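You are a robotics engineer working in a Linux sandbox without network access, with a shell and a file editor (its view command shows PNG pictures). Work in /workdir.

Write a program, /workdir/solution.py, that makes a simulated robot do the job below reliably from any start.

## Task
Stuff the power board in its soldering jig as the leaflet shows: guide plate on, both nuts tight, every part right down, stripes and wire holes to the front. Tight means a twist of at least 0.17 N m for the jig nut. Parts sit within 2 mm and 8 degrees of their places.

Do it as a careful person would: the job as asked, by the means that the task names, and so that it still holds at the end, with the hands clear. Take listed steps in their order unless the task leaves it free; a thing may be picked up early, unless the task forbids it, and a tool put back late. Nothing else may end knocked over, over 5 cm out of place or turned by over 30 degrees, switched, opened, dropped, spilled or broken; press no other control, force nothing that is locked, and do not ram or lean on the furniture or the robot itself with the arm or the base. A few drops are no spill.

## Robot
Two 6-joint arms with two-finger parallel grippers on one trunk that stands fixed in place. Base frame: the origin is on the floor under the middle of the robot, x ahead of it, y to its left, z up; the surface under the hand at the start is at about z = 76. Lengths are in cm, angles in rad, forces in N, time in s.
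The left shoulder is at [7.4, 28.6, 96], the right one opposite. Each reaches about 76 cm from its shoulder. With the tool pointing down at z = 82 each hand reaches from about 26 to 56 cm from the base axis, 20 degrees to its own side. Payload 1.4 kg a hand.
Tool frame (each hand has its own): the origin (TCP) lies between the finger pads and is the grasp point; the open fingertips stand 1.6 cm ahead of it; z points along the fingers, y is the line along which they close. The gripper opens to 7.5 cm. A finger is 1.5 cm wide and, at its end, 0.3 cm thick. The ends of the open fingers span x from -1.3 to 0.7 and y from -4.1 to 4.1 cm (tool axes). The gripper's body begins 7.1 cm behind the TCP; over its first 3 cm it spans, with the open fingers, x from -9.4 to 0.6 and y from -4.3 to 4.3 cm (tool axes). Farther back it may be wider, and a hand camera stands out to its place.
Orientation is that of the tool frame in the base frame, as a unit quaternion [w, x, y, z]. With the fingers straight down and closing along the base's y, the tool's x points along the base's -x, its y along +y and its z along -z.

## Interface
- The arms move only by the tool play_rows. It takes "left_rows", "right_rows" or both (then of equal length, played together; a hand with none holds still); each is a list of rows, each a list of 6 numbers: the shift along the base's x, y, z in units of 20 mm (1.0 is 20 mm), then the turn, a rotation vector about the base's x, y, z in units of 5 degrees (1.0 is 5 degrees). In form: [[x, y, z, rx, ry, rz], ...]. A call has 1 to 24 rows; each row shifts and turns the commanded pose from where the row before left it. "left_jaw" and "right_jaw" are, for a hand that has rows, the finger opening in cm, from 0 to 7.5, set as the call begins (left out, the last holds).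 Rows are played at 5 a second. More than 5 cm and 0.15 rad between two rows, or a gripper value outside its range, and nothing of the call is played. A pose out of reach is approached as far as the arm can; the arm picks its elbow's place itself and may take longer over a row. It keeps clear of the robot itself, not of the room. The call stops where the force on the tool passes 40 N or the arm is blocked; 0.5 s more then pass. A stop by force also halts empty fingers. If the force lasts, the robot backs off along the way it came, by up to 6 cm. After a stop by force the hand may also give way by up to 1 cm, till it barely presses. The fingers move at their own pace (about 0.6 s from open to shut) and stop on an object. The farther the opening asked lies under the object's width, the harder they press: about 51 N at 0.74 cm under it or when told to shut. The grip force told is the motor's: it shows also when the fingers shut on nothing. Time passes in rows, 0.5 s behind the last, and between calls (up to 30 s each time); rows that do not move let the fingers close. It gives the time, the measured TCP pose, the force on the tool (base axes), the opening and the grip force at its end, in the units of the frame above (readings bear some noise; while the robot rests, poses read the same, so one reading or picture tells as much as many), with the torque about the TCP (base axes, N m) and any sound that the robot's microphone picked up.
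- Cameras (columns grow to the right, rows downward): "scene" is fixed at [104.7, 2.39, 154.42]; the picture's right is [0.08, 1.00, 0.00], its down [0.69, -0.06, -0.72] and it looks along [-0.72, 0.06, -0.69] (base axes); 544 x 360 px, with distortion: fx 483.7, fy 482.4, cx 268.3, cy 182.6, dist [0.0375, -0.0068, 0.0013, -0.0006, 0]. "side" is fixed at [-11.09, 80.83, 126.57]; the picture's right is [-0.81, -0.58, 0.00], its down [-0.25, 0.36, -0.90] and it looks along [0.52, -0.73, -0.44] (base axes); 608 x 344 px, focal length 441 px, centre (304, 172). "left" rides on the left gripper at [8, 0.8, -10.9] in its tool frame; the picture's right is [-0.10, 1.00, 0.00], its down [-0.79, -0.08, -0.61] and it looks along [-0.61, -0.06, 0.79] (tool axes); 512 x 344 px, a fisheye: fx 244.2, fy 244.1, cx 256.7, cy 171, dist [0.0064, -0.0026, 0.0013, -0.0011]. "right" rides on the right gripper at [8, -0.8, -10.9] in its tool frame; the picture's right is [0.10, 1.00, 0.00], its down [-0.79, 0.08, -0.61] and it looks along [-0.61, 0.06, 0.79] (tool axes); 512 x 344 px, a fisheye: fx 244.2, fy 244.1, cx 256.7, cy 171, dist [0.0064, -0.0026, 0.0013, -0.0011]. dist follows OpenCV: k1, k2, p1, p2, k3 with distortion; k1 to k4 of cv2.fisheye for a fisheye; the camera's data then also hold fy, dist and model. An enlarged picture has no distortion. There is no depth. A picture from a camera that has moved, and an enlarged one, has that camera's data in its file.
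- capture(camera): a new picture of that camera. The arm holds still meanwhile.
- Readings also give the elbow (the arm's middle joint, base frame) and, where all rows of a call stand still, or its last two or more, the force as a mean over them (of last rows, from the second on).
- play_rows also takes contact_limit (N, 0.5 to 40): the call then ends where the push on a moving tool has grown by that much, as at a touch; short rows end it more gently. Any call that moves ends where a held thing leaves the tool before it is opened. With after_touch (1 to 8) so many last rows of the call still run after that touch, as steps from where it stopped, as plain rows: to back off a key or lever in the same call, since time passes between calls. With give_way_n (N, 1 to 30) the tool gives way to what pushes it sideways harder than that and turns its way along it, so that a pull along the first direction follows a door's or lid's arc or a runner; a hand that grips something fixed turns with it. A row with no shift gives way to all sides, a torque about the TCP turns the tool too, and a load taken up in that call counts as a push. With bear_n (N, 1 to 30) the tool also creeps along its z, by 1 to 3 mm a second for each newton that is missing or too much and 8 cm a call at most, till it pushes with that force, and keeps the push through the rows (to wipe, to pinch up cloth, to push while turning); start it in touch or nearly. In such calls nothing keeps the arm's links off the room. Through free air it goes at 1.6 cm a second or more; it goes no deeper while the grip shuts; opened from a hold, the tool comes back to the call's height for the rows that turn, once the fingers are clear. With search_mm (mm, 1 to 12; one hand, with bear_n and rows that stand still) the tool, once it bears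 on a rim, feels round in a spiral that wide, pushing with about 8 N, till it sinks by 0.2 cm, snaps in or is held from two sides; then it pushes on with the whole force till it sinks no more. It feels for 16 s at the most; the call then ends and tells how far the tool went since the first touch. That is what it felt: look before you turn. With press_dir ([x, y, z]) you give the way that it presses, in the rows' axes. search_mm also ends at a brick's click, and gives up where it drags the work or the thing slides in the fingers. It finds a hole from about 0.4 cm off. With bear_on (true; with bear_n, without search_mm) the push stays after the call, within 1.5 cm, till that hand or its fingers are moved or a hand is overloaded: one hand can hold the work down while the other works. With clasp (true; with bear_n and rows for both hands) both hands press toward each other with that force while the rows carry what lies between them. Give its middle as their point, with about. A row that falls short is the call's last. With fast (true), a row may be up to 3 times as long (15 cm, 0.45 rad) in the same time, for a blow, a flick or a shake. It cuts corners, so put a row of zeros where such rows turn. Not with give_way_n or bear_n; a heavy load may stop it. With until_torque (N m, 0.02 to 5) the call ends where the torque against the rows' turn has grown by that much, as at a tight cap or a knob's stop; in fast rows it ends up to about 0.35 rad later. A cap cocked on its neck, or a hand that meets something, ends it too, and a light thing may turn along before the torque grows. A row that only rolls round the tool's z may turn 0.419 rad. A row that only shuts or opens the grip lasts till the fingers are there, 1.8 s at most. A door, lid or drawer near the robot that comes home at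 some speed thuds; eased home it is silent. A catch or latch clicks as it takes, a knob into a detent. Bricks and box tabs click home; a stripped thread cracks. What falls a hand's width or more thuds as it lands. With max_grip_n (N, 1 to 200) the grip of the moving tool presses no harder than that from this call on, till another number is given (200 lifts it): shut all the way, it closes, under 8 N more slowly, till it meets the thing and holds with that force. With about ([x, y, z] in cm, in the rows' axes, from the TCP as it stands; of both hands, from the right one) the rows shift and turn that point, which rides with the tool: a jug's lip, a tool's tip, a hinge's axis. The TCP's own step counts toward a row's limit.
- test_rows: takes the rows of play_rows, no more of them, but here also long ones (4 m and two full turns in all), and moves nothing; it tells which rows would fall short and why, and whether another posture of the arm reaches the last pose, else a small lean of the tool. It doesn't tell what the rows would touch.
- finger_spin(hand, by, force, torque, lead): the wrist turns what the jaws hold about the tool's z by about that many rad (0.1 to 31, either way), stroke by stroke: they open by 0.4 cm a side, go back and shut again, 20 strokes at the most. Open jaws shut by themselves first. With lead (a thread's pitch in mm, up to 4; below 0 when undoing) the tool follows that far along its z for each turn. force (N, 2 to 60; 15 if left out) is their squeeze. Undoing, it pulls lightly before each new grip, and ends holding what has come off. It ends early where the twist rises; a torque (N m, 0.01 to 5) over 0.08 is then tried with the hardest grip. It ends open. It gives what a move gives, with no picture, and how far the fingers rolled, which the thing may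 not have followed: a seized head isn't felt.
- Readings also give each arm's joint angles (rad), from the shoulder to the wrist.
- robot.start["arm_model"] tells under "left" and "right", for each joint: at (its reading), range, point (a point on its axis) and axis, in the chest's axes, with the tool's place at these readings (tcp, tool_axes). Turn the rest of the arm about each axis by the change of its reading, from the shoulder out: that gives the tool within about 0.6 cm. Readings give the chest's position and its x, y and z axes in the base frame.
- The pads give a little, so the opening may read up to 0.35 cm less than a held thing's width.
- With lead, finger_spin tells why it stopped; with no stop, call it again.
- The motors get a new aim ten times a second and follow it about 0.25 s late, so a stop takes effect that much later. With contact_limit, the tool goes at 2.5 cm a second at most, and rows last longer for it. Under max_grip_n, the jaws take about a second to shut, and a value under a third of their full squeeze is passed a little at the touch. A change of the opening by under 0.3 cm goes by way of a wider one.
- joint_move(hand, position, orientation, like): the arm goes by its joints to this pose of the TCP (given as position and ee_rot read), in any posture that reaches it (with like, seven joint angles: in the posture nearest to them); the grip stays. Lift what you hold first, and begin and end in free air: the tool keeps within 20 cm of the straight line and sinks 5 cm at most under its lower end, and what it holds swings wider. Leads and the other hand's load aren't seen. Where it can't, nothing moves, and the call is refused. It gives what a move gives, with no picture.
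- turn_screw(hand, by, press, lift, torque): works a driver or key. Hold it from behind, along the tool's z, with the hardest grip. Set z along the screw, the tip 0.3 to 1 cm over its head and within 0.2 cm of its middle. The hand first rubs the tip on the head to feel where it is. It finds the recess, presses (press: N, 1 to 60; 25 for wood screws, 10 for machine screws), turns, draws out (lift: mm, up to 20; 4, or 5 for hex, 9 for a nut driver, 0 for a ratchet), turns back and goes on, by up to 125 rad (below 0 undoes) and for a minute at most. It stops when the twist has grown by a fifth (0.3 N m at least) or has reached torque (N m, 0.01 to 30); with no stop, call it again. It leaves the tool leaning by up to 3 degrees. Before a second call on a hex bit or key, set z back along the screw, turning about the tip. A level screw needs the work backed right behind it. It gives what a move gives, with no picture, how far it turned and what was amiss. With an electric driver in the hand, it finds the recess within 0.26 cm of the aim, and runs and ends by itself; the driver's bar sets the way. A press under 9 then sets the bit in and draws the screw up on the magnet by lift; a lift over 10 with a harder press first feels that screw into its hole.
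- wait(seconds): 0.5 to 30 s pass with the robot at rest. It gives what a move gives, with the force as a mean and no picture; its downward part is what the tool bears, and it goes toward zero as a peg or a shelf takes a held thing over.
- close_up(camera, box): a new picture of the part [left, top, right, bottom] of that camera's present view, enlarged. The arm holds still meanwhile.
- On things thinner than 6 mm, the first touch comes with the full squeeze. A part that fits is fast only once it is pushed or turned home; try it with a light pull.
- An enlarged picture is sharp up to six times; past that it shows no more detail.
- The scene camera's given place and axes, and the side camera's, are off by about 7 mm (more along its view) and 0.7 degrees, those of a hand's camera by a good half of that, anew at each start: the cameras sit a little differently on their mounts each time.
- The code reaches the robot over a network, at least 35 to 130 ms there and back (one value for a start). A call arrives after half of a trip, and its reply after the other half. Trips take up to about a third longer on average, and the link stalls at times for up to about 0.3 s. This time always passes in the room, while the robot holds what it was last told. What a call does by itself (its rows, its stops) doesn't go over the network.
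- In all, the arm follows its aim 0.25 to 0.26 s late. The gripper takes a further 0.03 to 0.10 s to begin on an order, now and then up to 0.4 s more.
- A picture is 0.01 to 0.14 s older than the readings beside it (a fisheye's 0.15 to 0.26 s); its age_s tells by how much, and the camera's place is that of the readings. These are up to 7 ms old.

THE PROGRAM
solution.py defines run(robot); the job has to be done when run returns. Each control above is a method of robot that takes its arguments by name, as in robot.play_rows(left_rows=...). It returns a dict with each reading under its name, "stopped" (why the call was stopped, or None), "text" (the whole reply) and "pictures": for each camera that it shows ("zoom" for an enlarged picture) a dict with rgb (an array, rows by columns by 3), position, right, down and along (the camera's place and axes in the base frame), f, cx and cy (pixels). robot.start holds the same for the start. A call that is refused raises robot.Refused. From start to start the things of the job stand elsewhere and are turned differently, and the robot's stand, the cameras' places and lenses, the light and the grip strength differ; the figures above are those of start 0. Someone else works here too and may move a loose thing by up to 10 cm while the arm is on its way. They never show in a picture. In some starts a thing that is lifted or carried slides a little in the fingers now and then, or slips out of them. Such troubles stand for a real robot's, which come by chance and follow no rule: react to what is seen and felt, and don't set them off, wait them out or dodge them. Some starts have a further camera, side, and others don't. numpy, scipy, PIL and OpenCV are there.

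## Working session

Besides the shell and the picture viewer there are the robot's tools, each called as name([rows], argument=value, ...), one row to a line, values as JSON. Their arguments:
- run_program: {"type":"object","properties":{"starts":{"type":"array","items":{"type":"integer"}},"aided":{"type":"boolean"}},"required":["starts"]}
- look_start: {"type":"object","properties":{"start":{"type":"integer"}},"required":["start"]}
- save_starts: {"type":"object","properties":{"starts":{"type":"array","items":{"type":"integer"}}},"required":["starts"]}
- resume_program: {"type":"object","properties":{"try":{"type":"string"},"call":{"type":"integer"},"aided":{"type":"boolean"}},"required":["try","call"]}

Start 0 reads:
clock: 0.0
left_position: [26.96, 4.71, 98.92]
left_ee_rot: [0.006, 0.009, 1.0, 0.002]
left_ft_force: [-0.4, 1.0, -0.9]
left_wrist_torque: [-0.02, -0.01, 0.0]
left_grip_width: 7.5
left_finger_force: 0.1
left_joint angles: [0.791, 0.33, 0.0, 1.401, 1.403, 1.581, 0.773]
left_elbow: [13.22, 22.69, 121.17]
right_position: [32.07, -23.1, 98.73]
right_ee_rot: [0.001, -0.003, 1.0, 0.004]
right_ft_force: [-0.1, -0.7, -0.4]
right_wrist_torque: [0.03, 0.0, 0.0]
right_grip_width: 7.47
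right_finger_force: 0.0
right_joint angles: [0.22, 0.152, 0.0, 1.634, 1.354, 1.564, 0.213]
right_elbow: [11.71, -28.88, 122.07]
chest position: [0.0, -0.01, 96.0]
chest axes: [[1.0, -0.0002, 0.0], [0.0002, 1.0, 0.0], [0.0, 0.0, 1.0]]
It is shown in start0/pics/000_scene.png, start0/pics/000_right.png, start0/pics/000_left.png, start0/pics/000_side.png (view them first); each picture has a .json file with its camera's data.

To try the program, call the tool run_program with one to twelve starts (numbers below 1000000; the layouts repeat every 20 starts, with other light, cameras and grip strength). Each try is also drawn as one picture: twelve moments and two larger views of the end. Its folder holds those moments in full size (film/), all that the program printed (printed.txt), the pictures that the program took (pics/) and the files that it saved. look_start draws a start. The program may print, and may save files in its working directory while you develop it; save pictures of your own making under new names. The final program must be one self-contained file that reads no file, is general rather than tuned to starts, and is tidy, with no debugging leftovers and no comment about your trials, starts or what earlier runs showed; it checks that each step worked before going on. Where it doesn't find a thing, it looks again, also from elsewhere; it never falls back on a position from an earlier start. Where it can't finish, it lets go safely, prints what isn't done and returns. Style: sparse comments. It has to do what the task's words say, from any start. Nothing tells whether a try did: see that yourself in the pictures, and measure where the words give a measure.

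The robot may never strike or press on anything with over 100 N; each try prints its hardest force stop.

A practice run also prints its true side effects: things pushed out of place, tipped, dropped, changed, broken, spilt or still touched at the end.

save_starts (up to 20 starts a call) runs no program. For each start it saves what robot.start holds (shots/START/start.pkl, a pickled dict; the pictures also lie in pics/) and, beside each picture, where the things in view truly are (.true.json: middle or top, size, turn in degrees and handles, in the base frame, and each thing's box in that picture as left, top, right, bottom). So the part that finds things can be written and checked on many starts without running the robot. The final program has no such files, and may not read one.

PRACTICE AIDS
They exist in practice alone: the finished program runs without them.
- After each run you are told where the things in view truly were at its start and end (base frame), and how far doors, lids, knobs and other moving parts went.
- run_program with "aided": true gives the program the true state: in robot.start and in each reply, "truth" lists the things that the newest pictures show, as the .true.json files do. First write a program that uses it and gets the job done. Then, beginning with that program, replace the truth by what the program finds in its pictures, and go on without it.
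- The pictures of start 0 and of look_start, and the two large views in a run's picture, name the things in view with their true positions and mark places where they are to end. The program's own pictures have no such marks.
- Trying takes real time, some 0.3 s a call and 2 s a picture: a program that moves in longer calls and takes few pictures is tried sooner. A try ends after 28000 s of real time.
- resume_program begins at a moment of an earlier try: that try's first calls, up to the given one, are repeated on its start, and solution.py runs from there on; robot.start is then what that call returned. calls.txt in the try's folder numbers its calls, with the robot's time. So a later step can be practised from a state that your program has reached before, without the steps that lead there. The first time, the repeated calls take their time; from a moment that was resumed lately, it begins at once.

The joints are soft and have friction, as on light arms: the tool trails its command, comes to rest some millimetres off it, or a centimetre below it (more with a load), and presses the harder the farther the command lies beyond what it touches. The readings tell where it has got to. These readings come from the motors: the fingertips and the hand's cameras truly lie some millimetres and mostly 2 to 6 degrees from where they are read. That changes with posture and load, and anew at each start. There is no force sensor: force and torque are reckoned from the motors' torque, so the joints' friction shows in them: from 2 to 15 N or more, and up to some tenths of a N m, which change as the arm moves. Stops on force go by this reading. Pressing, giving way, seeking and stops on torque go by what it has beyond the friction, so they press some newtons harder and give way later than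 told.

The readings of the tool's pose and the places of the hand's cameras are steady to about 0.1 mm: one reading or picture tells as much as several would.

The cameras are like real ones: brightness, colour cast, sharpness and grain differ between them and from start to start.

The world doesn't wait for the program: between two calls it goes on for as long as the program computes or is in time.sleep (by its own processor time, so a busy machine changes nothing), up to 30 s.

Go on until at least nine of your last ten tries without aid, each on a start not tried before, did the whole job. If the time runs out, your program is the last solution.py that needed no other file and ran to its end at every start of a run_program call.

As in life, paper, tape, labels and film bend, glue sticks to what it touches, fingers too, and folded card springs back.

```bash
cd /workdir; ls -laR . | head -50; cat start0/pics/*.json; nproc; python3 -c "import cv2, numpy, scipy, sys; print(cv2.__version__, numpy.__version__, scipy.__version__, sys.version)"
```

```text
.:
total 16
drwxr-xr-x  4 agent agent 4096 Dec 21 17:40 .
drwxr-xr-x 22 root  root  4096 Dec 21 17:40 ..
drwxr-xr-x  2 agent agent 4096 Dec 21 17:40 pics
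drwxr-xr-x  3 agent agent 4096 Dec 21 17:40 start0

./pics:
total 8
drwxr-xr-x 2 agent agent 4096 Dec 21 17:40 .
drwxr-xr-x 4 agent agent 4096 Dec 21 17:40 ..

./start0:
total 12
drwxr-xr-x 3 agent agent 4096 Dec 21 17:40 .
drwxr-xr-x 4 agent agent 4096 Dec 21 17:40 ..
drwxr-xr-x 2 agent agent 4096 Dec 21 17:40 pics

./start0/pics:
total 1124
drwxr-xr-x 2 agent agent   4096 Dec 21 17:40 .
drwxr-xr-x 3 agent agent   4096 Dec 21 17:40 ..
-rw-r--r-- 1 agent agent    270 Jan  1  1970 000_left.json
-rw-r--r-- 1 agent agent 255407 Jan  1  1970 000_left.png
-rw-r--r-- 1 agent agent    274 Jan  1  1970 000_right.json
-rw-r--r-- 1 agent agent 252419 Jan  1  1970 000_right.png
-rw-r--r-- 1 agent agent    272 Jan  1  1970 000_scene.json
-rw-r--r-- 1 agent agent 284997 Jan  1  1970 000_scene.png
-rw-r--r-- 1 agent agent    197 Jan  1  1970 000_side.json
-rw-r--r-- 1 agent agent 325782 Jan  1  1970 000_side.png
{"position": [18.8, 5.5, 109.96], "right": [0.1163, 0.9932, 0.0042], "down": [0.7777, -0.0936, 0.6216], "along": [0.6178, -0.069, -0.7833], "f": 244.2, "cx": 256.7, "cy": 171.0, "fy": 244.1, "dist": [0.0064, -0.0026, 0.0013, -0.0011], "model": "fisheye", "age_s": 0.251}{"position": [24.09, -23.97, 109.66], "right": [-0.1025, 0.9947, 0.0079], "down": [0.7853, 0.0761, 0.6144], "along": [0.6107, 0.0691, -0.7889], "f": 244.2, "cx": 256.7, "cy": 171.0, "fy": 244.1, "dist": [0.0064, -0.0026, 0.0013, -0.0011], "model": "fisheye", "age_s": 0.217}{"position": [104.7, 2.39, 154.42], "right": [0.083, 0.9966, 0.0], "down": [0.6893, -0.0574, -0.7222], "along": [-0.7198, 0.0599, -0.6916], "f": 483.7, "cx": 268.3, "cy": 182.6, "fy": 482.4, "dist": [0.0375, -0.0068, 0.0013, -0.0006, 0], "model": "radial", "age_s": 0.029}{"position": [-11.09, 80.83, 126.57], "right": [-0.8144, -0.5803, 0.0], "down":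 [-0.2543, 0.3568, -0.8989], "along": [0.5217, -0.7321, -0.4382], "f": 441.0, "cx": 304.0, "cy": 172.0, "age_s": 0.03}2
4.12.0 2.3.5 1.16.1 3.13.15 (main, Aug  5 2026, 12:25:43) [GCC 15.3.0]
```

View /workdir/start0/pics/000_scene.png

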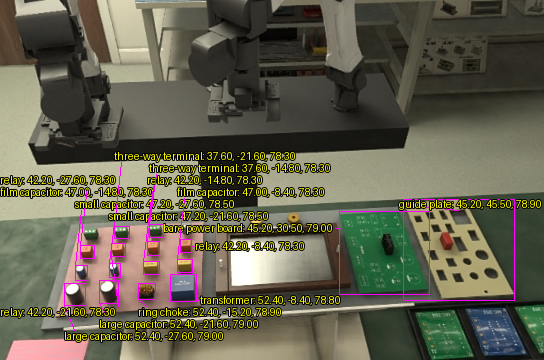

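View /workdir/start0/pics/000_right.png

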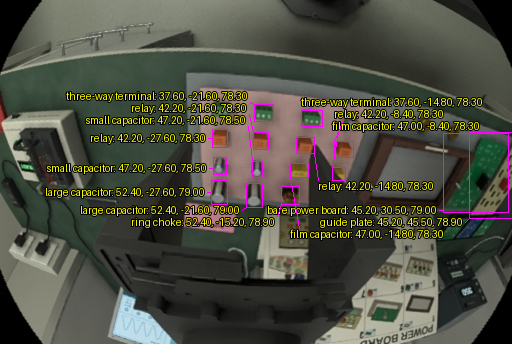

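View /workdir/start0/pics/000_left.png

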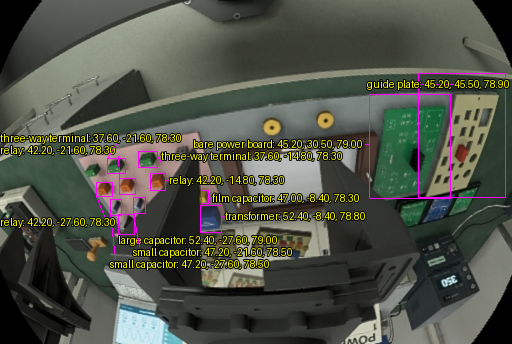

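View /workdir/start0/pics/000_side.png

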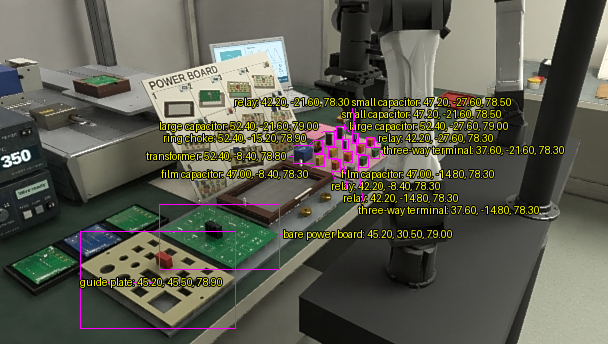

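save_starts(starts=[0,1,2,3,4,5,6,7,8,9,10,11,12,13,14,15,16,17,18,19])

```text
shots/0: start.pkl, pics/000_scene.true.json, pics/000_right.true.json, pics/000_left.true.json, pics/000_side.true.json
shots/1: start.pkl, pics/000_scene.true.json, pics/000_right.true.json, pics/000_left.true.json, pics/000_side.true.json
shots/2: start.pkl, pics/000_scene.true.json, pics/000_right.true.json, pics/000_left.true.json, pics/000_side.true.json
shots/3: start.pkl, pics/000_scene.true.json, pics/000_right.true.json, pics/000_left.true.json, pics/000_side.true.json
shots/4: start.pkl, pics/000_scene.true.json, pics/000_right.true.json, pics/000_left.true.json, pics/000_side.true.json
shots/5: start.pkl, pics/000_scene.true.json, pics/000_right.true.json, pics/000_left.true.json, pics/000_side.true.json
shots/6: start.pkl, pics/000_scene.true.json, pics/000_right.true.json, pics/000_left.true.json, pics/000_side.true.json
shots/7: start.pkl, pics/000_scene.true.json, pics/000_right.true.json, pics/000_left.true.json, pics/000_side.true.json
shots/8: start.pkl, pics/000_scene.true.json, pics/000_right.true.json, pics/000_left.true.json, pics/000_side.true.json
shots/9: start.pkl, pics/000_scene.true.json, pics/000_right.true.json, pics/000_left.true.json, pics/000_side.true.json
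shots/10: start.pkl, pics/000_scene.true.json, pics/000_right.true.json, pics/000_left.true.json, pics/000_side.true.json
shots/11: start.pkl, pics/000_scene.true.json, pics/000_right.true.json, pics/000_left.true.json, pics/000_side.true.json
shots/12: start.pkl, pics/000_scene.true.json, pics/000_right.true.json, pics/000_left.true.json, pics/000_side.true.json
shots/13: start.pkl, pics/000_scene.true.json, pics/000_right.true.json, pics/000_left.true.json, pics/000_side.true.json
shots/14: start.pkl, pics/000_scene.true.json, pics/000_right.true.json, pics/000_left.true.json, pics/000_side.true.json
shots/15: start.pkl, pics/000_scene.true.json, pics/000_right.true.json, pics/000_left.true.json, pics/000_side.true.json
shots/16: start.pkl, pics/000_scene.true.json, pics/000_right.true.json, pics/000_left.true.json, pics/000_side.true.json
shots/17: start.pkl, pics/000_scene.true.json, pics/000_right.true.json, pics/000_left.true.json, pics/000_side.true.json
shots/18: start.pkl, pics/000_scene.true.json, pics/000_right.true.json, pics/000_left.true.json, pics/000_side.true.json
shots/19: start.pkl, pics/000_scene.true.json, pics/000_right.true.json, pics/000_left.true.json, pics/000_side.true.json
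```

```bash
cd /workdir; ls -R shots/0; cat shots/0/pics/000_scene.true.json; echo; python3 -c "
import pickle
d=pickle.load(open('shots/0/start.pkl','rb'))
for k,v in d.items():
    if k=='pictures':
        for c,p in v.items():
            print(c,{a:(b if a!='rgb' else b.shape) for a,b in p.items()})
    else: print(k,':',v)
"
```

```text
shots/0:
pics
start.pkl

shots/0/pics:
000_left.json
000_left.png
000_left.true.json
000_right.json
000_right.png
000_right.true.json
000_scene.json
000_scene.png
000_scene.true.json
000_side.json
000_side.png
000_side.true.json
{"time_s": 0.0, "things": [{"name": "bare power board", "centre": [45.2, 30.5, 79.0], "size": [20.0, 13.0, 2.8], "yaw": 0.0, "tilt": 0, "foot_top_z": [77.6, 80.4], "box": [339, 211, 429, 294]}, {"name": "guide plate", "centre": [45.2, 45.5, 78.9], "size": [24.4, 13.4, 2.6], "yaw": 0.0, "tilt": 0, "foot_top_z": [77.6, 80.2], "box": [403, 199, 514, 300]}, {"name": "transformer", "centre": [52.4, -8.4, 78.8], "size": [4.2, 3.5, 3.6], "yaw": -90.0, "tilt": 0, "foot_top_z": [77.0, 80.6], "box": [170, 274, 196, 301]}, {"name": "ring choke", "centre": [52.4, -15.2, 78.9], "size": [2.8, 1.6, 3.8], "yaw": -90.0, "tilt": 0, "foot_top_z": [77.0, 80.8], "box": [138, 283, 155, 299]}, {"name": "large capacitor", "centre": [52.4, -21.6, 79.0], "size": [2.5, 2.5, 4.0], "yaw": -90.0, "tilt": 0, "foot_top_z": [77.0, 81.0], "box": [99, 280, 118, 303]}, {"name": "large capacitor", "centre": [52.4, -27.6, 79.0], "size": [2.5, 2.5, 4.0], "yaw": -90.0, "tilt": 0, "foot_top_z": [77.0, 81.0], "box": [64, 283, 85, 305]}, {"name": "small capacitor", "centre": [47.2, -21.6, 78.5], "size": [1.6, 1.6, 3.0], "yaw": -90.0, "tilt": 0, "foot_top_z": [77.0, 80.0], "box": [109, 263, 120, 277]}, {"name": "small capacitor", "centre": [47.2, -27.6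, 78.5], "size": [1.6, 1.6, 3.0], "yaw": -90.0, "tilt": 0, "foot_top_z": [77.0, 80.0], "box": [75, 265, 87, 280]}, {"name": "film capacitor", "centre": [47.0, -8.4, 78.3], "size": [2.6, 1.2, 2.7], "yaw": -90.0, "tilt": 0, "foot_top_z": [77.0, 79.7], "box": [177, 259, 192, 272]}, {"name": "film capacitor", "centre": [47.0, -14.8, 78.3], "size": [2.6, 1.2, 2.7], "yaw": -90.0, "tilt": 0, "foot_top_z": [77.0, 79.7], "box": [143, 261, 159, 274]}, {"name": "relay", "centre": [42.2, -8.4, 78.3], "size": [2.0, 1.6, 2.6], "yaw": -90.0, "tilt": 0, "foot_top_z": [77.0, 79.6], "box": [180, 239, 191, 252]}, {"name": "relay", "centre": [42.2, -14.8, 78.3], "size": [2.0, 1.6, 2.6], "yaw": -90.0, "tilt": 0, "foot_top_z": [77.0, 79.6], "box": [147, 241, 159, 255]}, {"name": "relay", "centre": [42.2, -21.6, 78.3], "size": [2.0, 1.6, 2.6], "yaw": -90.0, "tilt": 0, "foot_top_z": [77.0, 79.6], "box": [111, 243, 125, 256]}, {"name": "relay", "centre": [42.2, -27.6, 78.3], "size": [2.0, 1.6, 2.6], "yaw": -90.0, "tilt": 0, "foot_top_z": [77.0, 79.6], "box": [80, 245, 94, 258]}, {"name": "three-way terminal", "centre": [37.6, -14.8, 78.3], "size": [2.4, 1.4, 2.6], "yaw": -90.0, "tilt": 0, "foot_top_z": [77.0, 79.6], "box": [149, 224, 163, 237]}, {"name": "three-way terminal", "centre": [37.6, -21.6, 78.3], "size": [2.4, 1.4, 2.6], "yaw": -90.0, "tilt": 0, "foot_top_z": [77.0, 79.6], "box": [114, 226, 129, 238]}]}
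stopped : None
text : clock: 0.0
left_position: [26.96, 4.71, 98.92]
left_ee_rot: [0.006, 0.009, 1.0, 0.002]
left_ft_force: [-0.4, 1.0, -0.9]
left_wrist_torque: [-0.02, -0.01, 0.0]
left_grip_width: 7.5
left_finger_force: 0.1
left_joint angles: [0.791, 0.33, 0.0, 1.401, 1.403, 1.581, 0.773]
left_elbow: [13.22, 22.69, 121.17]
right_position: [32.07, -23.1, 98.73]
right_ee_rot: [0.001, -0.003, 1.0, 0.004]
right_ft_force: [-0.1, -0.7, -0.4]
right_wrist_torque: [0.03, 0.0, 0.0]
right_grip_width: 7.47
right_finger_force: 0.0
right_joint angles: [0.22, 0.152, 0.0, 1.634, 1.354, 1.564, 0.213]
right_elbow: [11.71, -28.88, 122.07]
chest position: [0.0, -0.01, 96.0]
chest axes: [[1.0, -0.0002, 0.0], [0.0002, 1.0, 0.0], [0.0, 0.0, 1.0]]
clock : 0.0
left_position : [26.96, 4.71, 98.92]
left_ee_rot : [0.006, 0.009, 1.0, 0.002]
left_ft_force : [-0.4, 1.0, -0.9]
left_wrist_torque : [-0.02, -0.01, 0.0]
left_grip_width : 7.5
left_finger_force : 0.1
left_joint angles : [0.791, 0.33, 0.0, 1.401, 1.403, 1.581, 0.773]
left_elbow : [13.22, 22.69, 121.17]
right_position : [32.07, -23.1, 98.73]
right_ee_rot : [0.001, -0.003, 1.0, 0.004]
right_ft_force : [-0.1, -0.7, -0.4]
right_wrist_torque : [0.03, 0.0, 0.0]
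right_grip_width : 7.47
right_finger_force : 0.0
right_joint angles : [0.22, 0.152, 0.0, 1.634, 1.354, 1.564, 0.213]
right_elbow : [11.71, -28.88, 122.07]
chest position : [0.0, -0.01, 96.0]
chest axes : [[1.0, -0.0002, 0.0], [0.0002, 1.0, 0.0], [0.0, 0.0, 1.0]]
scene {'position': array([104.7 ,   2.39, 154.42]), 'right': array([0.083 , 0.9966, 0.    ]), 'down': array([ 0.6893, -0.0574, -0.7222]), 'along': array([-0.7198,  0.0599, -0.6916]), 'f': 483.7, 'cx': 268.3, 'cy': 182.6, 'fy': 482.4, 'dist': array([ 0.0375, -0.0068,  0.0013, -0.0006,  0.    ]), 'model': 'radial', 'age_s': 0.029, 'rgb': (360, 544, 3)}
right {'position': array([ 24.09, -23.97, 109.66]), 'right': array([-0.1025,  0.9947,  0.0079]), 'down': array([0.7853, 0.0761, 0.6144]), 'along': array([ 0.6107,  0.0691, -0.7889]), 'f': 244.2, 'cx': 256.7, 'cy': 171.0, 'fy': 244.1, 'dist': array([ 0.0064, -0.0026,  0.0013, -0.0011]), 'model': 'fisheye', 'age_s': 0.217, 'rgb': (344, 512, 3)}
left {'position': array([ 18.8 ,   5.5 , 109.96]), 'right': array([0.1163, 0.9932, 0.0042]), 'down': array([ 0.7777, -0.0936,  0.6216]), 'along': array([ 0.6178, -0.069 , -0.7833]), 'f': 244.2, 'cx': 256.7, 'cy': 171.0, 'fy': 244.1, 'dist': array([ 0.0064, -0.0026,  0.0013, -0.0011]), 'model': 'fisheye', 'age_s': 0.251, 'rgb': (344, 512, 3)}
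side {'position': array([-11.09,  80.83, 126.57]), 'right': array([-0.8144, -0.5803,  0.    ]), 'down': array([-0.2543,  0.3568, -0.8989]), 'along': array([ 0.5217, -0.7321, -0.4382]), 'f': 441.0, 'cx': 304.0, 'cy': 172.0, 'age_s': 0.03, 'rgb': (344, 608, 3)}
arm_model : {'left': {'at': [0.79046, 0.33022, 0.0, 1.40115, 1.40377, 1.58074, 0.7737], 'range': [[-2.58309, 3.01942], [-1.53589, 2.05949], [0.0, 0.0], [0.03491, 3.05433], [-1.53589, 1.53589], [0.03491, 3.10669], [-2.05949, 2.05949]], 'point': [[6.0, 30.0, -4.09], [7.41, 28.58, 0.0], [7.41, 28.58, 0.0], [13.43, 22.49, 24.97], [31.12, 4.62, 26.98], [33.93, 1.78, 19.6], [31.19, 4.6, 16.05]], 'axis': [[0.0, 0.0, -1.0], [0.7107, 0.7035, 0.0], [0.0, 0.0, 0.0], [0.7107, 0.7035, 0.0], [0.7107, 0.7035, 0.0], [0.7035, -0.7106, 0.0065], [-0.0117, -0.0025, 0.9999]], 'slides': [False, False, False, False, False, False, False], 'tcp': [26.95, 4.71, 2.9], 'tool_axes': [[-0.9998, 0.0167, -0.0116], [0.0167, 0.9999, 0.0027], [0.0117, 0.0025, -0.9999]]}, 'right': {'at': [0.22044, 0.15132, 0.0, 1.6331, 1.35403, 1.56329, 0.21328], 'range': [[-2.58309, 3.01942], [-1.53589, 2.05949], [0.0, 0.0], [0.03491, 3.05433], [-1.53589, 1.53589], [0.03491, 3.10669], [-2.05949, 2.05949]], 'point': [[6.0, -30.0, -4.09], [7.95, -29.56, 0.0], [7.95, -29.56, 0.0], [11.83, -28.69, 26.1], [36.44, -23.18, 26.77], [40.32, -22.31, 19.38], [36.47, -23.15, 15.84]], 'axis': [[0.0, 0.0, 1.0], [-0.2186, 0.9758, 0.0], [0.0, 0.0, 0.0], [-0.2186, 0.9758, 0.0], [-0.2186, 0.9758, 0.0], [-0.9758, -0.2186, -0.0032], [0.0015, 0.008, -1.0]], 'slides': [False, False, False, False, False, False, False], 'tcp': [32.09, -23.07, 2.73], 'tool_axes': [[-1.0, -0.0072, -0.0016], [-0.0072, 0.9999, 0.008], [0.0015, 0.008, -1.0]]}}
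```

```bash
cd /workdir; mkdir -p v; python3 -c "
import pickle, cv2, numpy as np
ims=[]
for s in range(20):
    d=pickle.load(open(f'shots/{s}/start.pkl','rb'))
    im=d['pictures']['scene']['rgb'][:,:,::-1].copy()
    print(s, im.shape, list(d['pictures']), d['pictures']['scene']['position'], d['left_position'], d['right_position'])
    im=cv2.resize(im,(544,360))
    cv2.putText(im,str(s),(5,25),0,0.8,(0,0,255),2)
    ims.append(im)
for k in range(2):
    a=ims[k*10:k*10+10]+[np.zeros_like(ims[0])]*2
    cv2.imwrite(f'v/scenes{k}.png',np.vstack([np.hstack(a[i*3:i*3+3]) for i in range(4)]))
"
```

```text
0 (360, 544, 3) ['scene', 'right', 'left', 'side'] [104.7    2.39 154.42] [26.96, 4.71, 98.92] [32.07, -23.1, 98.73]
1 (360, 544, 3) ['scene', 'right', 'left', 'side'] [ 99.28 -34.29 161.97] [26.21, 8.1, 98.81] [23.86, -48.8, 98.4]
2 (360, 544, 3) ['scene', 'right', 'left', 'side'] [ 94.71  38.76 159.55] [26.81, 5.75, 98.94] [31.91, -23.17, 98.69]
3 (360, 544, 3) ['scene', 'right', 'left', 'side'] [ 54.73 -53.36 154.96] [25.93, 8.41, 98.78] [28.21, -17.82, 102.96]
4 (360, 544, 3) ['scene', 'right', 'left', 'side'] [ 90.76 -49.41 159.8 ] [26.06, 8.77, 98.7] [23.98, -48.96, 98.4]
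5 (360, 544, 3) ['scene', 'right', 'left', 'side'] [108.23  35.42 152.03] [26.99, 4.85, 98.87] [23.95, -48.99, 98.36]
6 (360, 544, 3) ['scene', 'right', 'left', 'side'] [ 65.94 -49.25 173.41] [26.34, 5.91, 98.89] [23.88, -48.96, 98.45]
7 (360, 544, 3) ['scene', 'right', 'left', 'side'] [ 88.34 -50.11 159.87] [25.9, 8.09, 98.81] [24.04, -48.95, 98.49]
8 (360, 544, 3) ['scene', 'right', 'left', 'side'] [101.53  52.79 148.73] [26.94, 5.0, 98.94] [23.91, -49.03, 98.41]
9 (360, 544, 3) ['scene', 'right', 'left', 'side'] [ 64.   -46.82 158.33] [26.76, 5.66, 98.92] [31.71, -23.6, 101.1]
10 (360, 544, 3) ['scene', 'right', 'left', 'side'] [103.88  40.38 155.62] [26.31, 7.39, 98.79] [23.73, -48.89, 101.18]
11 (360, 544, 3) ['scene', 'right', 'left', 'side'] [  2.9  -42.74 173.64] [26.27, 6.52, 101.48] [23.95, -48.94, 98.5]
12 (360, 544, 3) ['scene', 'right', 'left', 'side'] [109.88   6.84 160.85] [31.13, 11.47, 98.81] [24.0, -49.02, 98.44]
13 (360, 544, 3) ['scene', 'right', 'left', 'side'] [113.92  10.63 143.93] [26.5, 5.6, 99.0] [27.32, -19.09, 103.12]
14 (360, 544, 3) ['scene', 'right', 'left', 'side'] [ 96.71  54.57 151.66] [31.64, 10.9, 98.82] [23.88, -49.03, 101.2]
15 (360, 544, 3) ['scene', 'right', 'left', 'side'] [ 76.42  48.94 167.53] [26.03, 8.95, 98.68] [31.88, -23.56, 98.65]
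16 (360, 544, 3) ['scene', 'right', 'left', 'side'] [ 93.33 -29.41 168.23] [27.07, 4.5, 98.94] [23.91, -49.13, 98.4]
17 (360, 544, 3) ['scene', 'right', 'left', 'side'] [104.96  45.87 149.65] [26.81, 5.84, 100.94] [24.01, -49.03, 98.49]
18 (360, 544, 3) ['scene', 'right', 'left', 'side'] [102.29 -47.81 149.28] [26.69, 4.65, 98.94] [23.86, -48.87, 98.45]
19 (360, 544, 3) ['scene', 'right', 'left', 'side'] [ 99.57  -5.05 158.98] [26.42, 7.35, 98.79] [33.13, -21.25, 98.67]
```

View /workdir/v/scenes0.png

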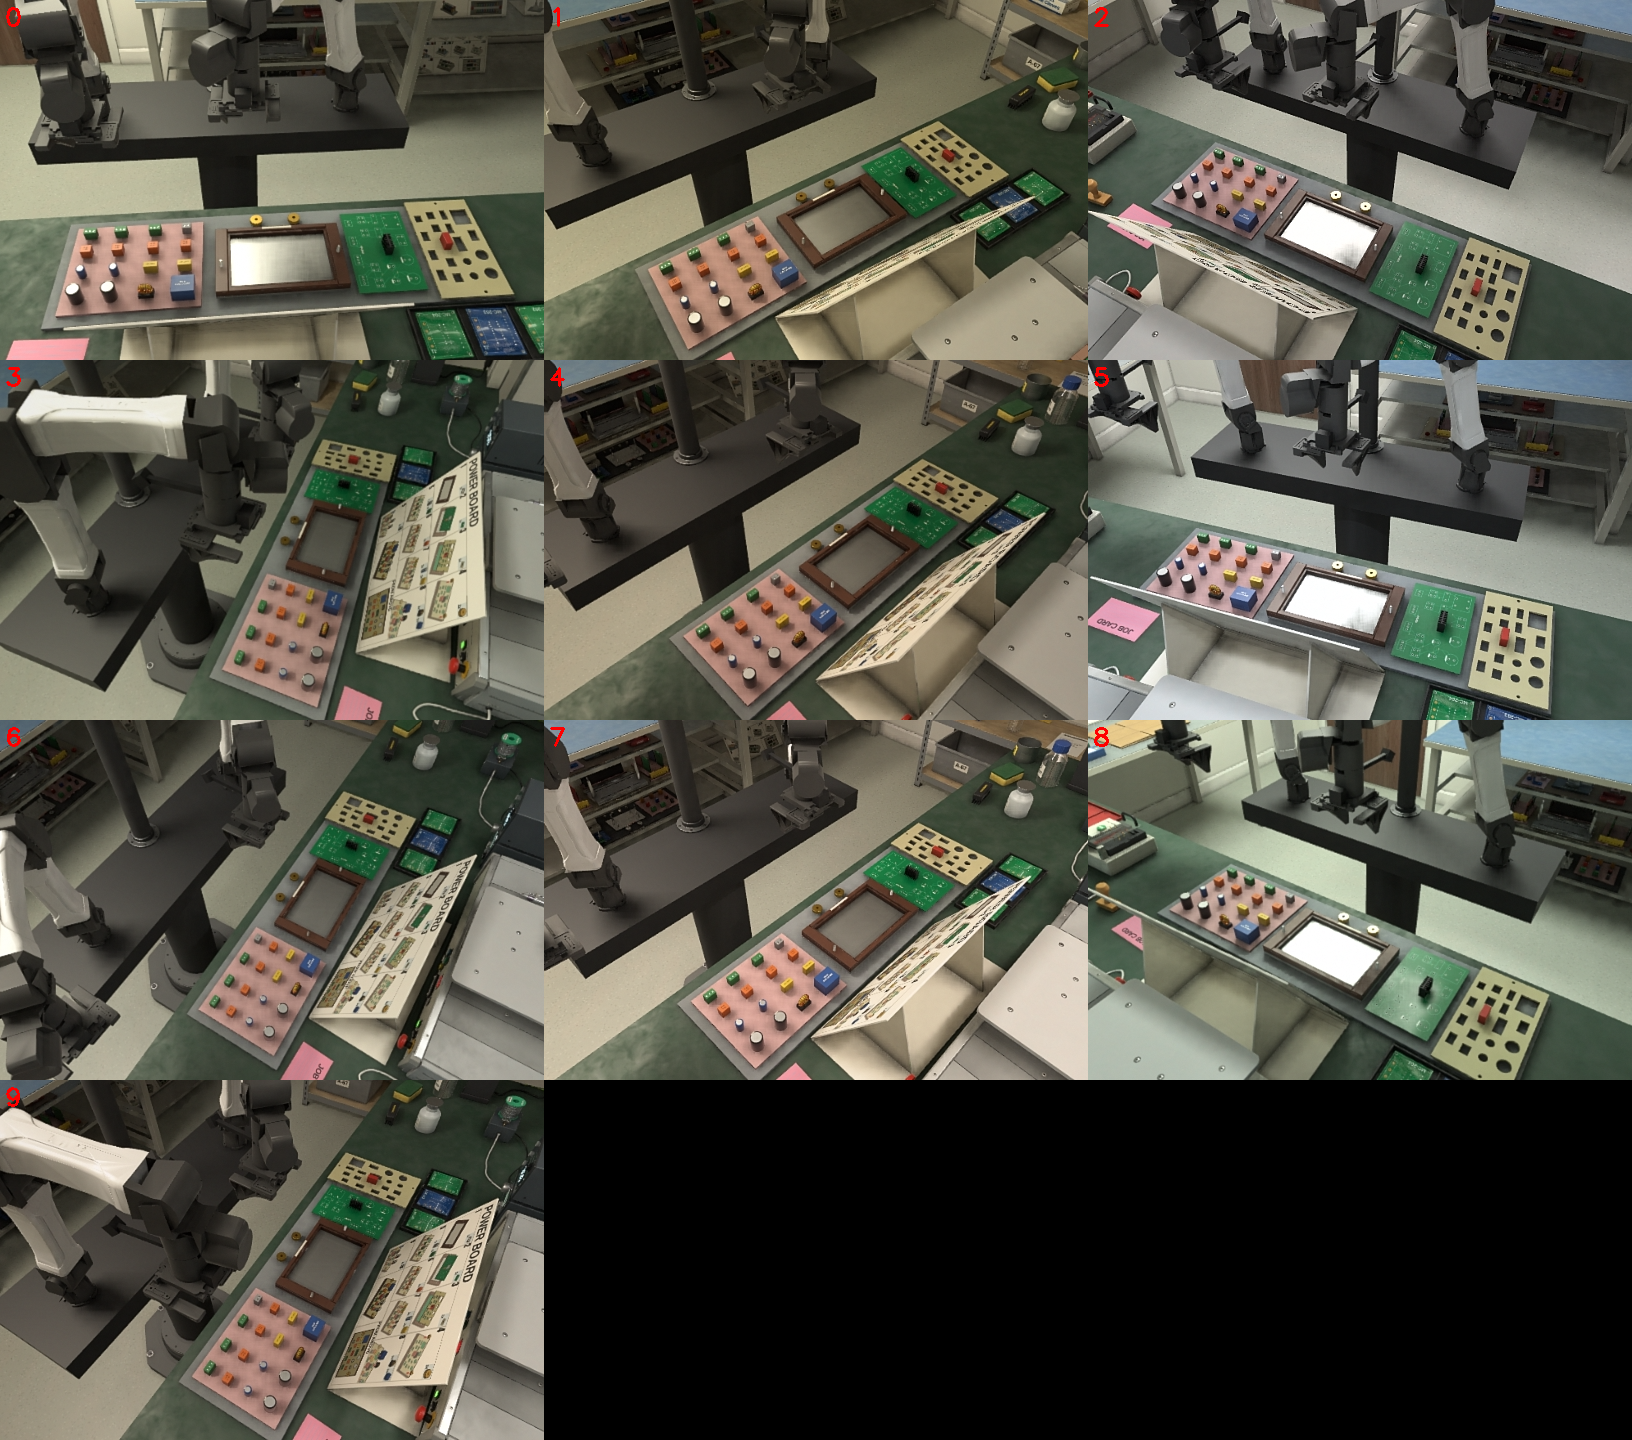

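View /workdir/v/scenes1.png

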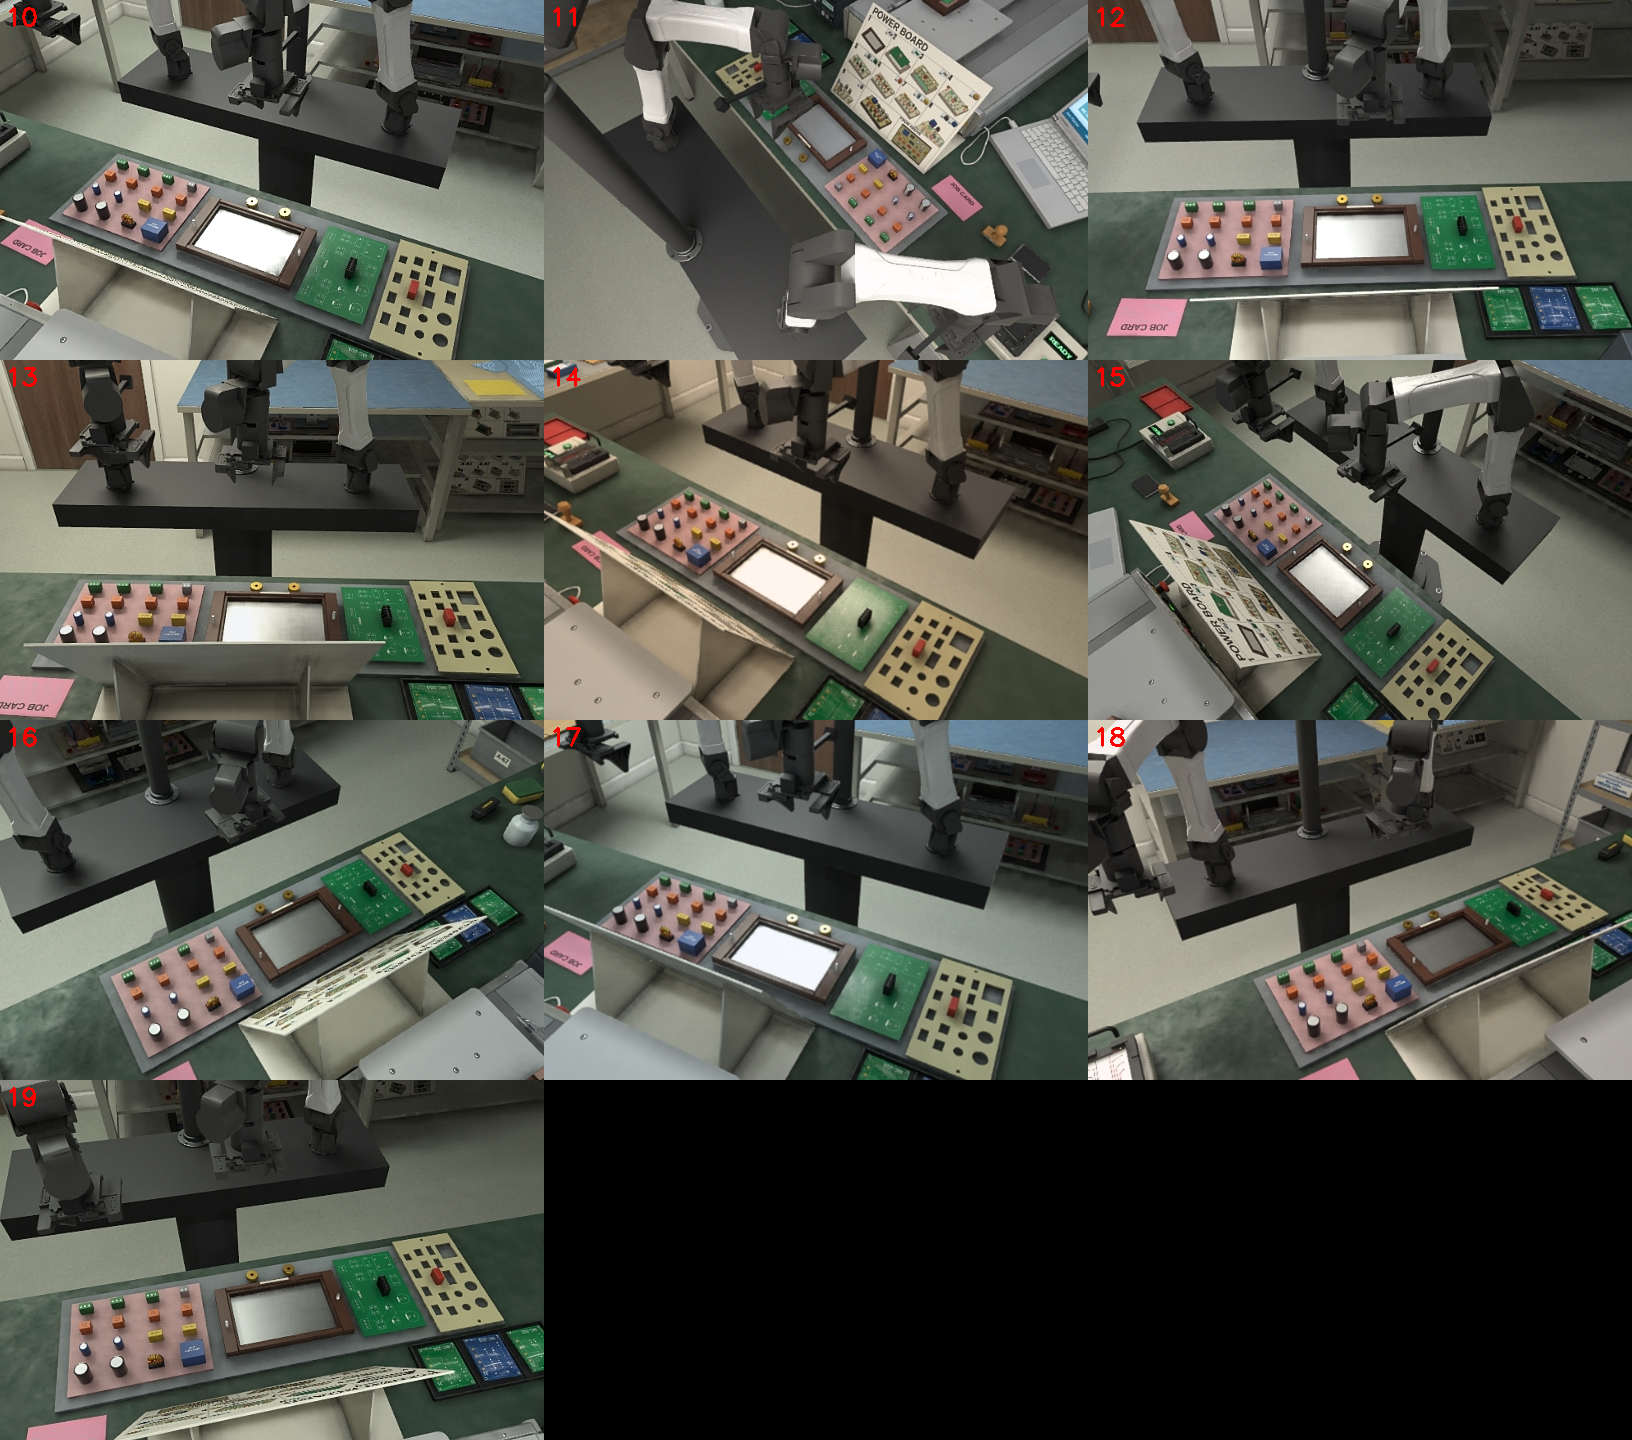

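```bash
cd /workdir; python3 -c "
import json,glob
for s in range(20):
    T={}
    for f in glob.glob(f'shots/{s}/pics/*.true.json'):
        for t in json.load(open(f))['things']:
            T[(t['name'],tuple(t['centre']))]=t
    print(s,len(T))
    for k in sorted(T):
        if s<3 or k[0] in ('bare power board','guide plate','transformer') or k[0] not in ('relay','ring choke','large capacitor','small capacitor','film capacitor','three-way terminal'): print('   ',k,T[k]['yaw'],T[k]['size'],T[k]['foot_top_z'])
"
```

```text
0 16
    ('bare power board', (45.2, 30.5, 79.0)) 0.0 [20.0, 13.0, 2.8] [77.6, 80.4]
    ('film capacitor', (47.0, -14.8, 78.3)) -90.0 [2.6, 1.2, 2.7] [77.0, 79.7]
    ('film capacitor', (47.0, -8.4, 78.3)) -90.0 [2.6, 1.2, 2.7] [77.0, 79.7]
    ('guide plate', (45.2, 45.5, 78.9)) 0.0 [24.4, 13.4, 2.6] [77.6, 80.2]
    ('large capacitor', (52.4, -27.6, 79.0)) -90.0 [2.5, 2.5, 4.0] [77.0, 81.0]
    ('large capacitor', (52.4, -21.6, 79.0)) -90.0 [2.5, 2.5, 4.0] [77.0, 81.0]
    ('relay', (42.2, -27.6, 78.3)) -90.0 [2.0, 1.6, 2.6] [77.0, 79.6]
    ('relay', (42.2, -21.6, 78.3)) -90.0 [2.0, 1.6, 2.6] [77.0, 79.6]
    ('relay', (42.2, -14.8, 78.3)) -90.0 [2.0, 1.6, 2.6] [77.0, 79.6]
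    ('relay', (42.2, -8.4, 78.3)) -90.0 [2.0, 1.6, 2.6] [77.0, 79.6]
    ('ring choke', (52.4, -15.2, 78.9)) -90.0 [2.8, 1.6, 3.8] [77.0, 80.8]
    ('small capacitor', (47.2, -27.6, 78.5)) -90.0 [1.6, 1.6, 3.0] [77.0, 80.0]
    ('small capacitor', (47.2, -21.6, 78.5)) -90.0 [1.6, 1.6, 3.0] [77.0, 80.0]
    ('three-way terminal', (37.6, -21.6, 78.3)) -90.0 [2.4, 1.4, 2.6] [77.0, 79.6]
    ('three-way terminal', (37.6, -14.8, 78.3)) -90.0 [2.4, 1.4, 2.6] [77.0, 79.6]
    ('transformer', (52.4, -8.4, 78.8)) -90.0 [4.2, 3.5, 3.6] [77.0, 80.6]
1 16
    ('bare power board', (45.2, 30.5, 79.0)) 0.0 [20.0, 13.0, 2.8] [77.6, 80.4]
    ('film capacitor', (47.0, -14.8, 78.3)) -90.0 [2.6, 1.2, 2.7] [77.0, 79.7]
    ('film capacitor', (47.0, -8.4, 78.3)) -90.0 [2.6, 1.2, 2.7] [77.0, 79.7]
    ('guide plate', (45.2, 45.5, 78.9)) 0.0 [24.4, 13.4, 2.6] [77.6, 80.2]
    ('large capacitor', (52.4, -27.6, 79.0)) -90.0 [2.5, 2.5, 4.0] [77.0, 81.0]
    ('large capacitor', (52.4, -21.6, 79.0)) -90.0 [2.5, 2.5, 4.0] [77.0, 81.0]
    ('relay', (42.2, -27.6, 78.3)) -90.0 [2.0, 1.6, 2.6] [77.0, 79.6]
    ('relay', (42.2, -21.6, 78.3)) -90.0 [2.0, 1.6, 2.6] [77.0, 79.6]
    ('relay', (42.2, -14.8, 78.3)) -90.0 [2.0, 1.6, 2.6] [77.0, 79.6]
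    ('relay', (42.2, -8.4, 78.3)) -90.0 [2.0, 1.6, 2.6] [77.0, 79.6]
    ('ring choke', (52.4, -15.2, 78.9)) -90.0 [2.8, 1.6, 3.8] [77.0, 80.8]
    ('small capacitor', (47.2, -27.6, 78.5)) -90.0 [1.6, 1.6, 3.0] [77.0, 80.0]
    ('small capacitor', (47.2, -21.6, 78.5)) -90.0 [1.6, 1.6, 3.0] [77.0, 80.0]
    ('three-way terminal', (37.6, -21.6, 78.3)) -90.0 [2.4, 1.4, 2.6] [77.0, 79.6]
    ('three-way terminal', (37.6, -14.8, 78.3)) -90.0 [2.4, 1.4, 2.6] [77.0, 79.6]
    ('transformer', (52.4, -8.4, 78.8)) -90.0 [4.2, 3.5, 3.6] [77.0, 80.6]
2 16
    ('bare power board', (45.2, 30.5, 79.0)) 0.0 [20.0, 13.0, 2.8] [77.6, 80.4]
    ('film capacitor', (47.0, -14.8, 78.3)) -90.0 [2.6, 1.2, 2.7] [77.0, 79.7]
    ('film capacitor', (47.0, -8.4, 78.3)) -90.0 [2.6, 1.2, 2.7] [77.0, 79.7]
    ('guide plate', (45.2, 45.5, 78.9)) 0.0 [24.4, 13.4, 2.6] [77.6, 80.2]
    ('large capacitor', (52.4, -27.6, 79.0)) -90.0 [2.5, 2.5, 4.0] [77.0, 81.0]
    ('large capacitor', (52.4, -21.6, 79.0)) -90.0 [2.5, 2.5, 4.0] [77.0, 81.0]
    ('relay', (42.2, -27.6, 78.3)) -90.0 [2.0, 1.6, 2.6] [77.0, 79.6]
    ('relay', (42.2, -21.6, 78.3)) -90.0 [2.0, 1.6, 2.6] [77.0, 79.6]
    ('relay', (42.2, -14.8, 78.3)) -90.0 [2.0, 1.6, 2.6] [77.0, 79.6]
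    ('relay', (42.2, -8.4, 78.3)) -90.0 [2.0, 1.6, 2.6] [77.0, 79.6]
    ('ring choke', (52.4, -15.2, 78.9)) -90.0 [2.8, 1.6, 3.8] [77.0, 80.8]
    ('small capacitor', (47.2, -27.6, 78.5)) -90.0 [1.6, 1.6, 3.0] [77.0, 80.0]
    ('small capacitor', (47.2, -21.6, 78.5)) -90.0 [1.6, 1.6, 3.0] [77.0, 80.0]
    ('three-way terminal', (37.6, -21.6, 78.3)) -90.0 [2.4, 1.4, 2.6] [77.0, 79.6]
    ('three-way terminal', (37.6, -14.8, 78.3)) -90.0 [2.4, 1.4, 2.6] [77.0, 79.6]
    ('transformer', (52.4, -8.4, 78.8)) -90.0 [4.2, 3.5, 3.6] [77.0, 80.6]
3 16
    ('bare power board', (45.2, 30.5, 79.0)) 0.0 [20.0, 13.0, 2.8] [77.6, 80.4]
    ('guide plate', (45.2, 45.5, 78.9)) 0.0 [24.4, 13.4, 2.6] [77.6, 80.2]
    ('transformer', (52.4, -8.4, 78.8)) -90.0 [4.2, 3.5, 3.6] [77.0, 80.6]
4 16
    ('bare power board', (45.2, 30.5, 79.0)) 0.0 [20.0, 13.0, 2.8] [77.6, 80.4]
    ('guide plate', (45.2, 45.5, 78.9)) 0.0 [24.4, 13.4, 2.6] [77.6, 80.2]
    ('transformer', (52.4, -8.4, 78.8)) -90.0 [4.2, 3.5, 3.6] [77.0, 80.6]
5 16
    ('bare power board', (45.2, 30.5, 79.0)) 0.0 [20.0, 13.0, 2.8] [77.6, 80.4]
    ('guide plate', (45.2, 45.5, 78.9)) 0.0 [24.4, 13.4, 2.6] [77.6, 80.2]
    ('transformer', (52.4, -8.4, 78.8)) -90.0 [4.2, 3.5, 3.6] [77.0, 80.6]
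6 16
    ('bare power board', (45.2, 30.5, 79.0)) 0.0 [20.0, 13.0, 2.8] [77.6, 80.4]
    ('guide plate', (45.2, 45.5, 78.9)) 0.0 [24.4, 13.4, 2.6] [77.6, 80.2]
    ('transformer', (52.4, -8.4, 78.8)) -90.0 [4.2, 3.5, 3.6] [77.0, 80.6]
7 16
    ('bare power board', (45.2, 30.5, 79.0)) 0.0 [20.0, 13.0, 2.8] [77.6, 80.4]
    ('guide plate', (45.2, 45.5, 78.9)) 0.0 [24.4, 13.4, 2.6] [77.6, 80.2]
    ('transformer', (52.4, -8.4, 78.8)) -90.0 [4.2, 3.5, 3.6] [77.0, 80.6]
8 16
    ('bare power board', (45.2, 30.5, 79.0)) 0.0 [20.0, 13.0, 2.8] [77.6, 80.4]
    ('guide plate', (45.2, 45.5, 78.9)) 0.0 [24.4, 13.4, 2.6] [77.6, 80.2]
    ('transformer', (52.4, -8.4, 78.8)) -90.0 [4.2, 3.5, 3.6] [77.0, 80.6]
9 16
    ('bare power board', (45.2, 30.5, 79.0)) 0.0 [20.0, 13.0, 2.8] [77.6, 80.4]
    ('guide plate', (45.2, 45.5, 78.9)) 0.0 [24.4, 13.4, 2.6] [77.6, 80.2]
    ('transformer', (52.4, -8.4, 78.8)) -90.0 [4.2, 3.5, 3.6] [77.0, 80.6]
10 16
    ('bare power board', (45.2, 30.5, 79.0)) 0.0 [20.0, 13.0, 2.8] [77.6, 80.4]
    ('guide plate', (45.2, 45.5, 78.9)) 0.0 [24.4, 13.4, 2.6] [77.6, 80.2]
    ('transformer', (52.4, -8.4, 78.8)) -90.0 [4.2, 3.5, 3.6] [77.0, 80.6]
11 16
    ('bare power board', (45.2, 30.5, 79.0)) 0.0 [20.0, 13.0, 2.8] [77.6, 80.4]
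    ('guide plate', (45.2, 45.5, 78.9)) 0.0 [24.4, 13.4, 2.6] [77.6, 80.2]
    ('transformer', (52.4, -8.4, 78.8)) -90.0 [4.2, 3.5, 3.6] [77.0, 80.6]
12 16
    ('bare power board', (45.2, 30.5, 79.0)) 0.0 [20.0, 13.0, 2.8] [77.6, 80.4]
    ('guide plate', (45.2, 45.5, 78.9)) 0.0 [24.4, 13.4, 2.6] [77.6, 80.2]
    ('transformer', (52.4, -8.4, 78.8)) -90.0 [4.2, 3.5, 3.6] [77.0, 80.6]
13 16
    ('bare power board', (45.2, 30.5, 79.0)) 0.0 [20.0, 13.0, 2.8] [77.6, 80.4]
    ('guide plate', (45.2, 45.5, 78.9)) 0.0 [24.4, 13.4, 2.6] [77.6, 80.2]
    ('transformer', (52.4, -8.4, 78.8)) -90.0 [4.2, 3.5, 3.6] [77.0, 80.6]
14 16
    ('bare power board', (45.2, 30.5, 79.0)) 0.0 [20.0, 13.0, 2.8] [77.6, 80.4]
    ('guide plate', (45.2, 45.5, 78.9)) 0.0 [24.4, 13.4, 2.6] [77.6, 80.2]
    ('transformer', (52.4, -8.4, 78.8)) -90.0 [4.2, 3.5, 3.6] [77.0, 80.6]
15 16
    ('bare power board', (45.2, 30.5, 79.0)) 0.0 [20.0, 13.0, 2.8] [77.6, 80.4]
    ('guide plate', (45.2, 45.5, 78.9)) 0.0 [24.4, 13.4, 2.6] [77.6, 80.2]
    ('transformer', (52.4, -8.4, 78.8)) -90.0 [4.2, 3.5, 3.6] [77.0, 80.6]
16 16
    ('bare power board', (45.2, 30.5, 79.0)) 0.0 [20.0, 13.0, 2.8] [77.6, 80.4]
    ('guide plate', (45.2, 45.5, 78.9)) 0.0 [24.4, 13.4, 2.6] [77.6, 80.2]
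    ('transformer', (52.4, -8.4, 78.8)) -90.0 [4.2, 3.5, 3.6] [77.0, 80.6]
17 16
    ('bare power board', (45.2, 30.5, 79.0)) 0.0 [20.0, 13.0, 2.8] [77.6, 80.4]
    ('guide plate', (45.2, 45.5, 78.9)) 0.0 [24.4, 13.4, 2.6] [77.6, 80.2]
    ('transformer', (52.4, -8.4, 78.8)) -90.0 [4.2, 3.5, 3.6] [77.0, 80.6]
18 16
    ('bare power board', (45.2, 30.5, 79.0)) 0.0 [20.0, 13.0, 2.8] [77.6, 80.4]
    ('guide plate', (45.2, 45.5, 78.9)) 0.0 [24.4, 13.4, 2.6] [77.6, 80.2]
    ('transformer', (52.4, -8.4, 78.8)) -90.0 [4.2, 3.5, 3.6] [77.0, 80.6]
19 16
    ('bare power board', (45.2, 30.5, 79.0)) 0.0 [20.0, 13.0, 2.8] [77.6, 80.4]
    ('guide plate', (45.2, 45.5, 78.9)) 0.0 [24.4, 13.4, 2.6] [77.6, 80.2]
    ('transformer', (52.4, -8.4, 78.8)) -90.0 [4.2, 3.5, 3.6] [77.0, 80.6]
```

```bash
cd /workdir; cat > solution.py <<'EOF'
import numpy as np, cv2
def run(robot):
    def cu(cam, box, name):
        r = robot.close_up(camera=cam, box=box)
        p = r['pictures']['zoom']
        print(name, {k:(v if k!='rgb' else v.shape) for k,v in p.items()})
        print(r['text'][:300])
        cv2.imwrite(name+'.png', p['rgb'][:,:,::-1])
    cu('scene',[280,0,460,180],'leaf')
    cu('scene',[310,0,400,65],'leaf1')
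    cu('scene',[370,30,460,95],'leaf2')
    cu('scene',[285,50,375,115],'leaf3')
    cu('scene',[350,80,440,145],'leaf4')
    cu('scene',[320,110,410,175],'leaf5')
    cu('scene',[230,90,330,175],'jig')
    cu('scene',[275,140,405,255],'foam')
EOF
```

```text
(no output)
```

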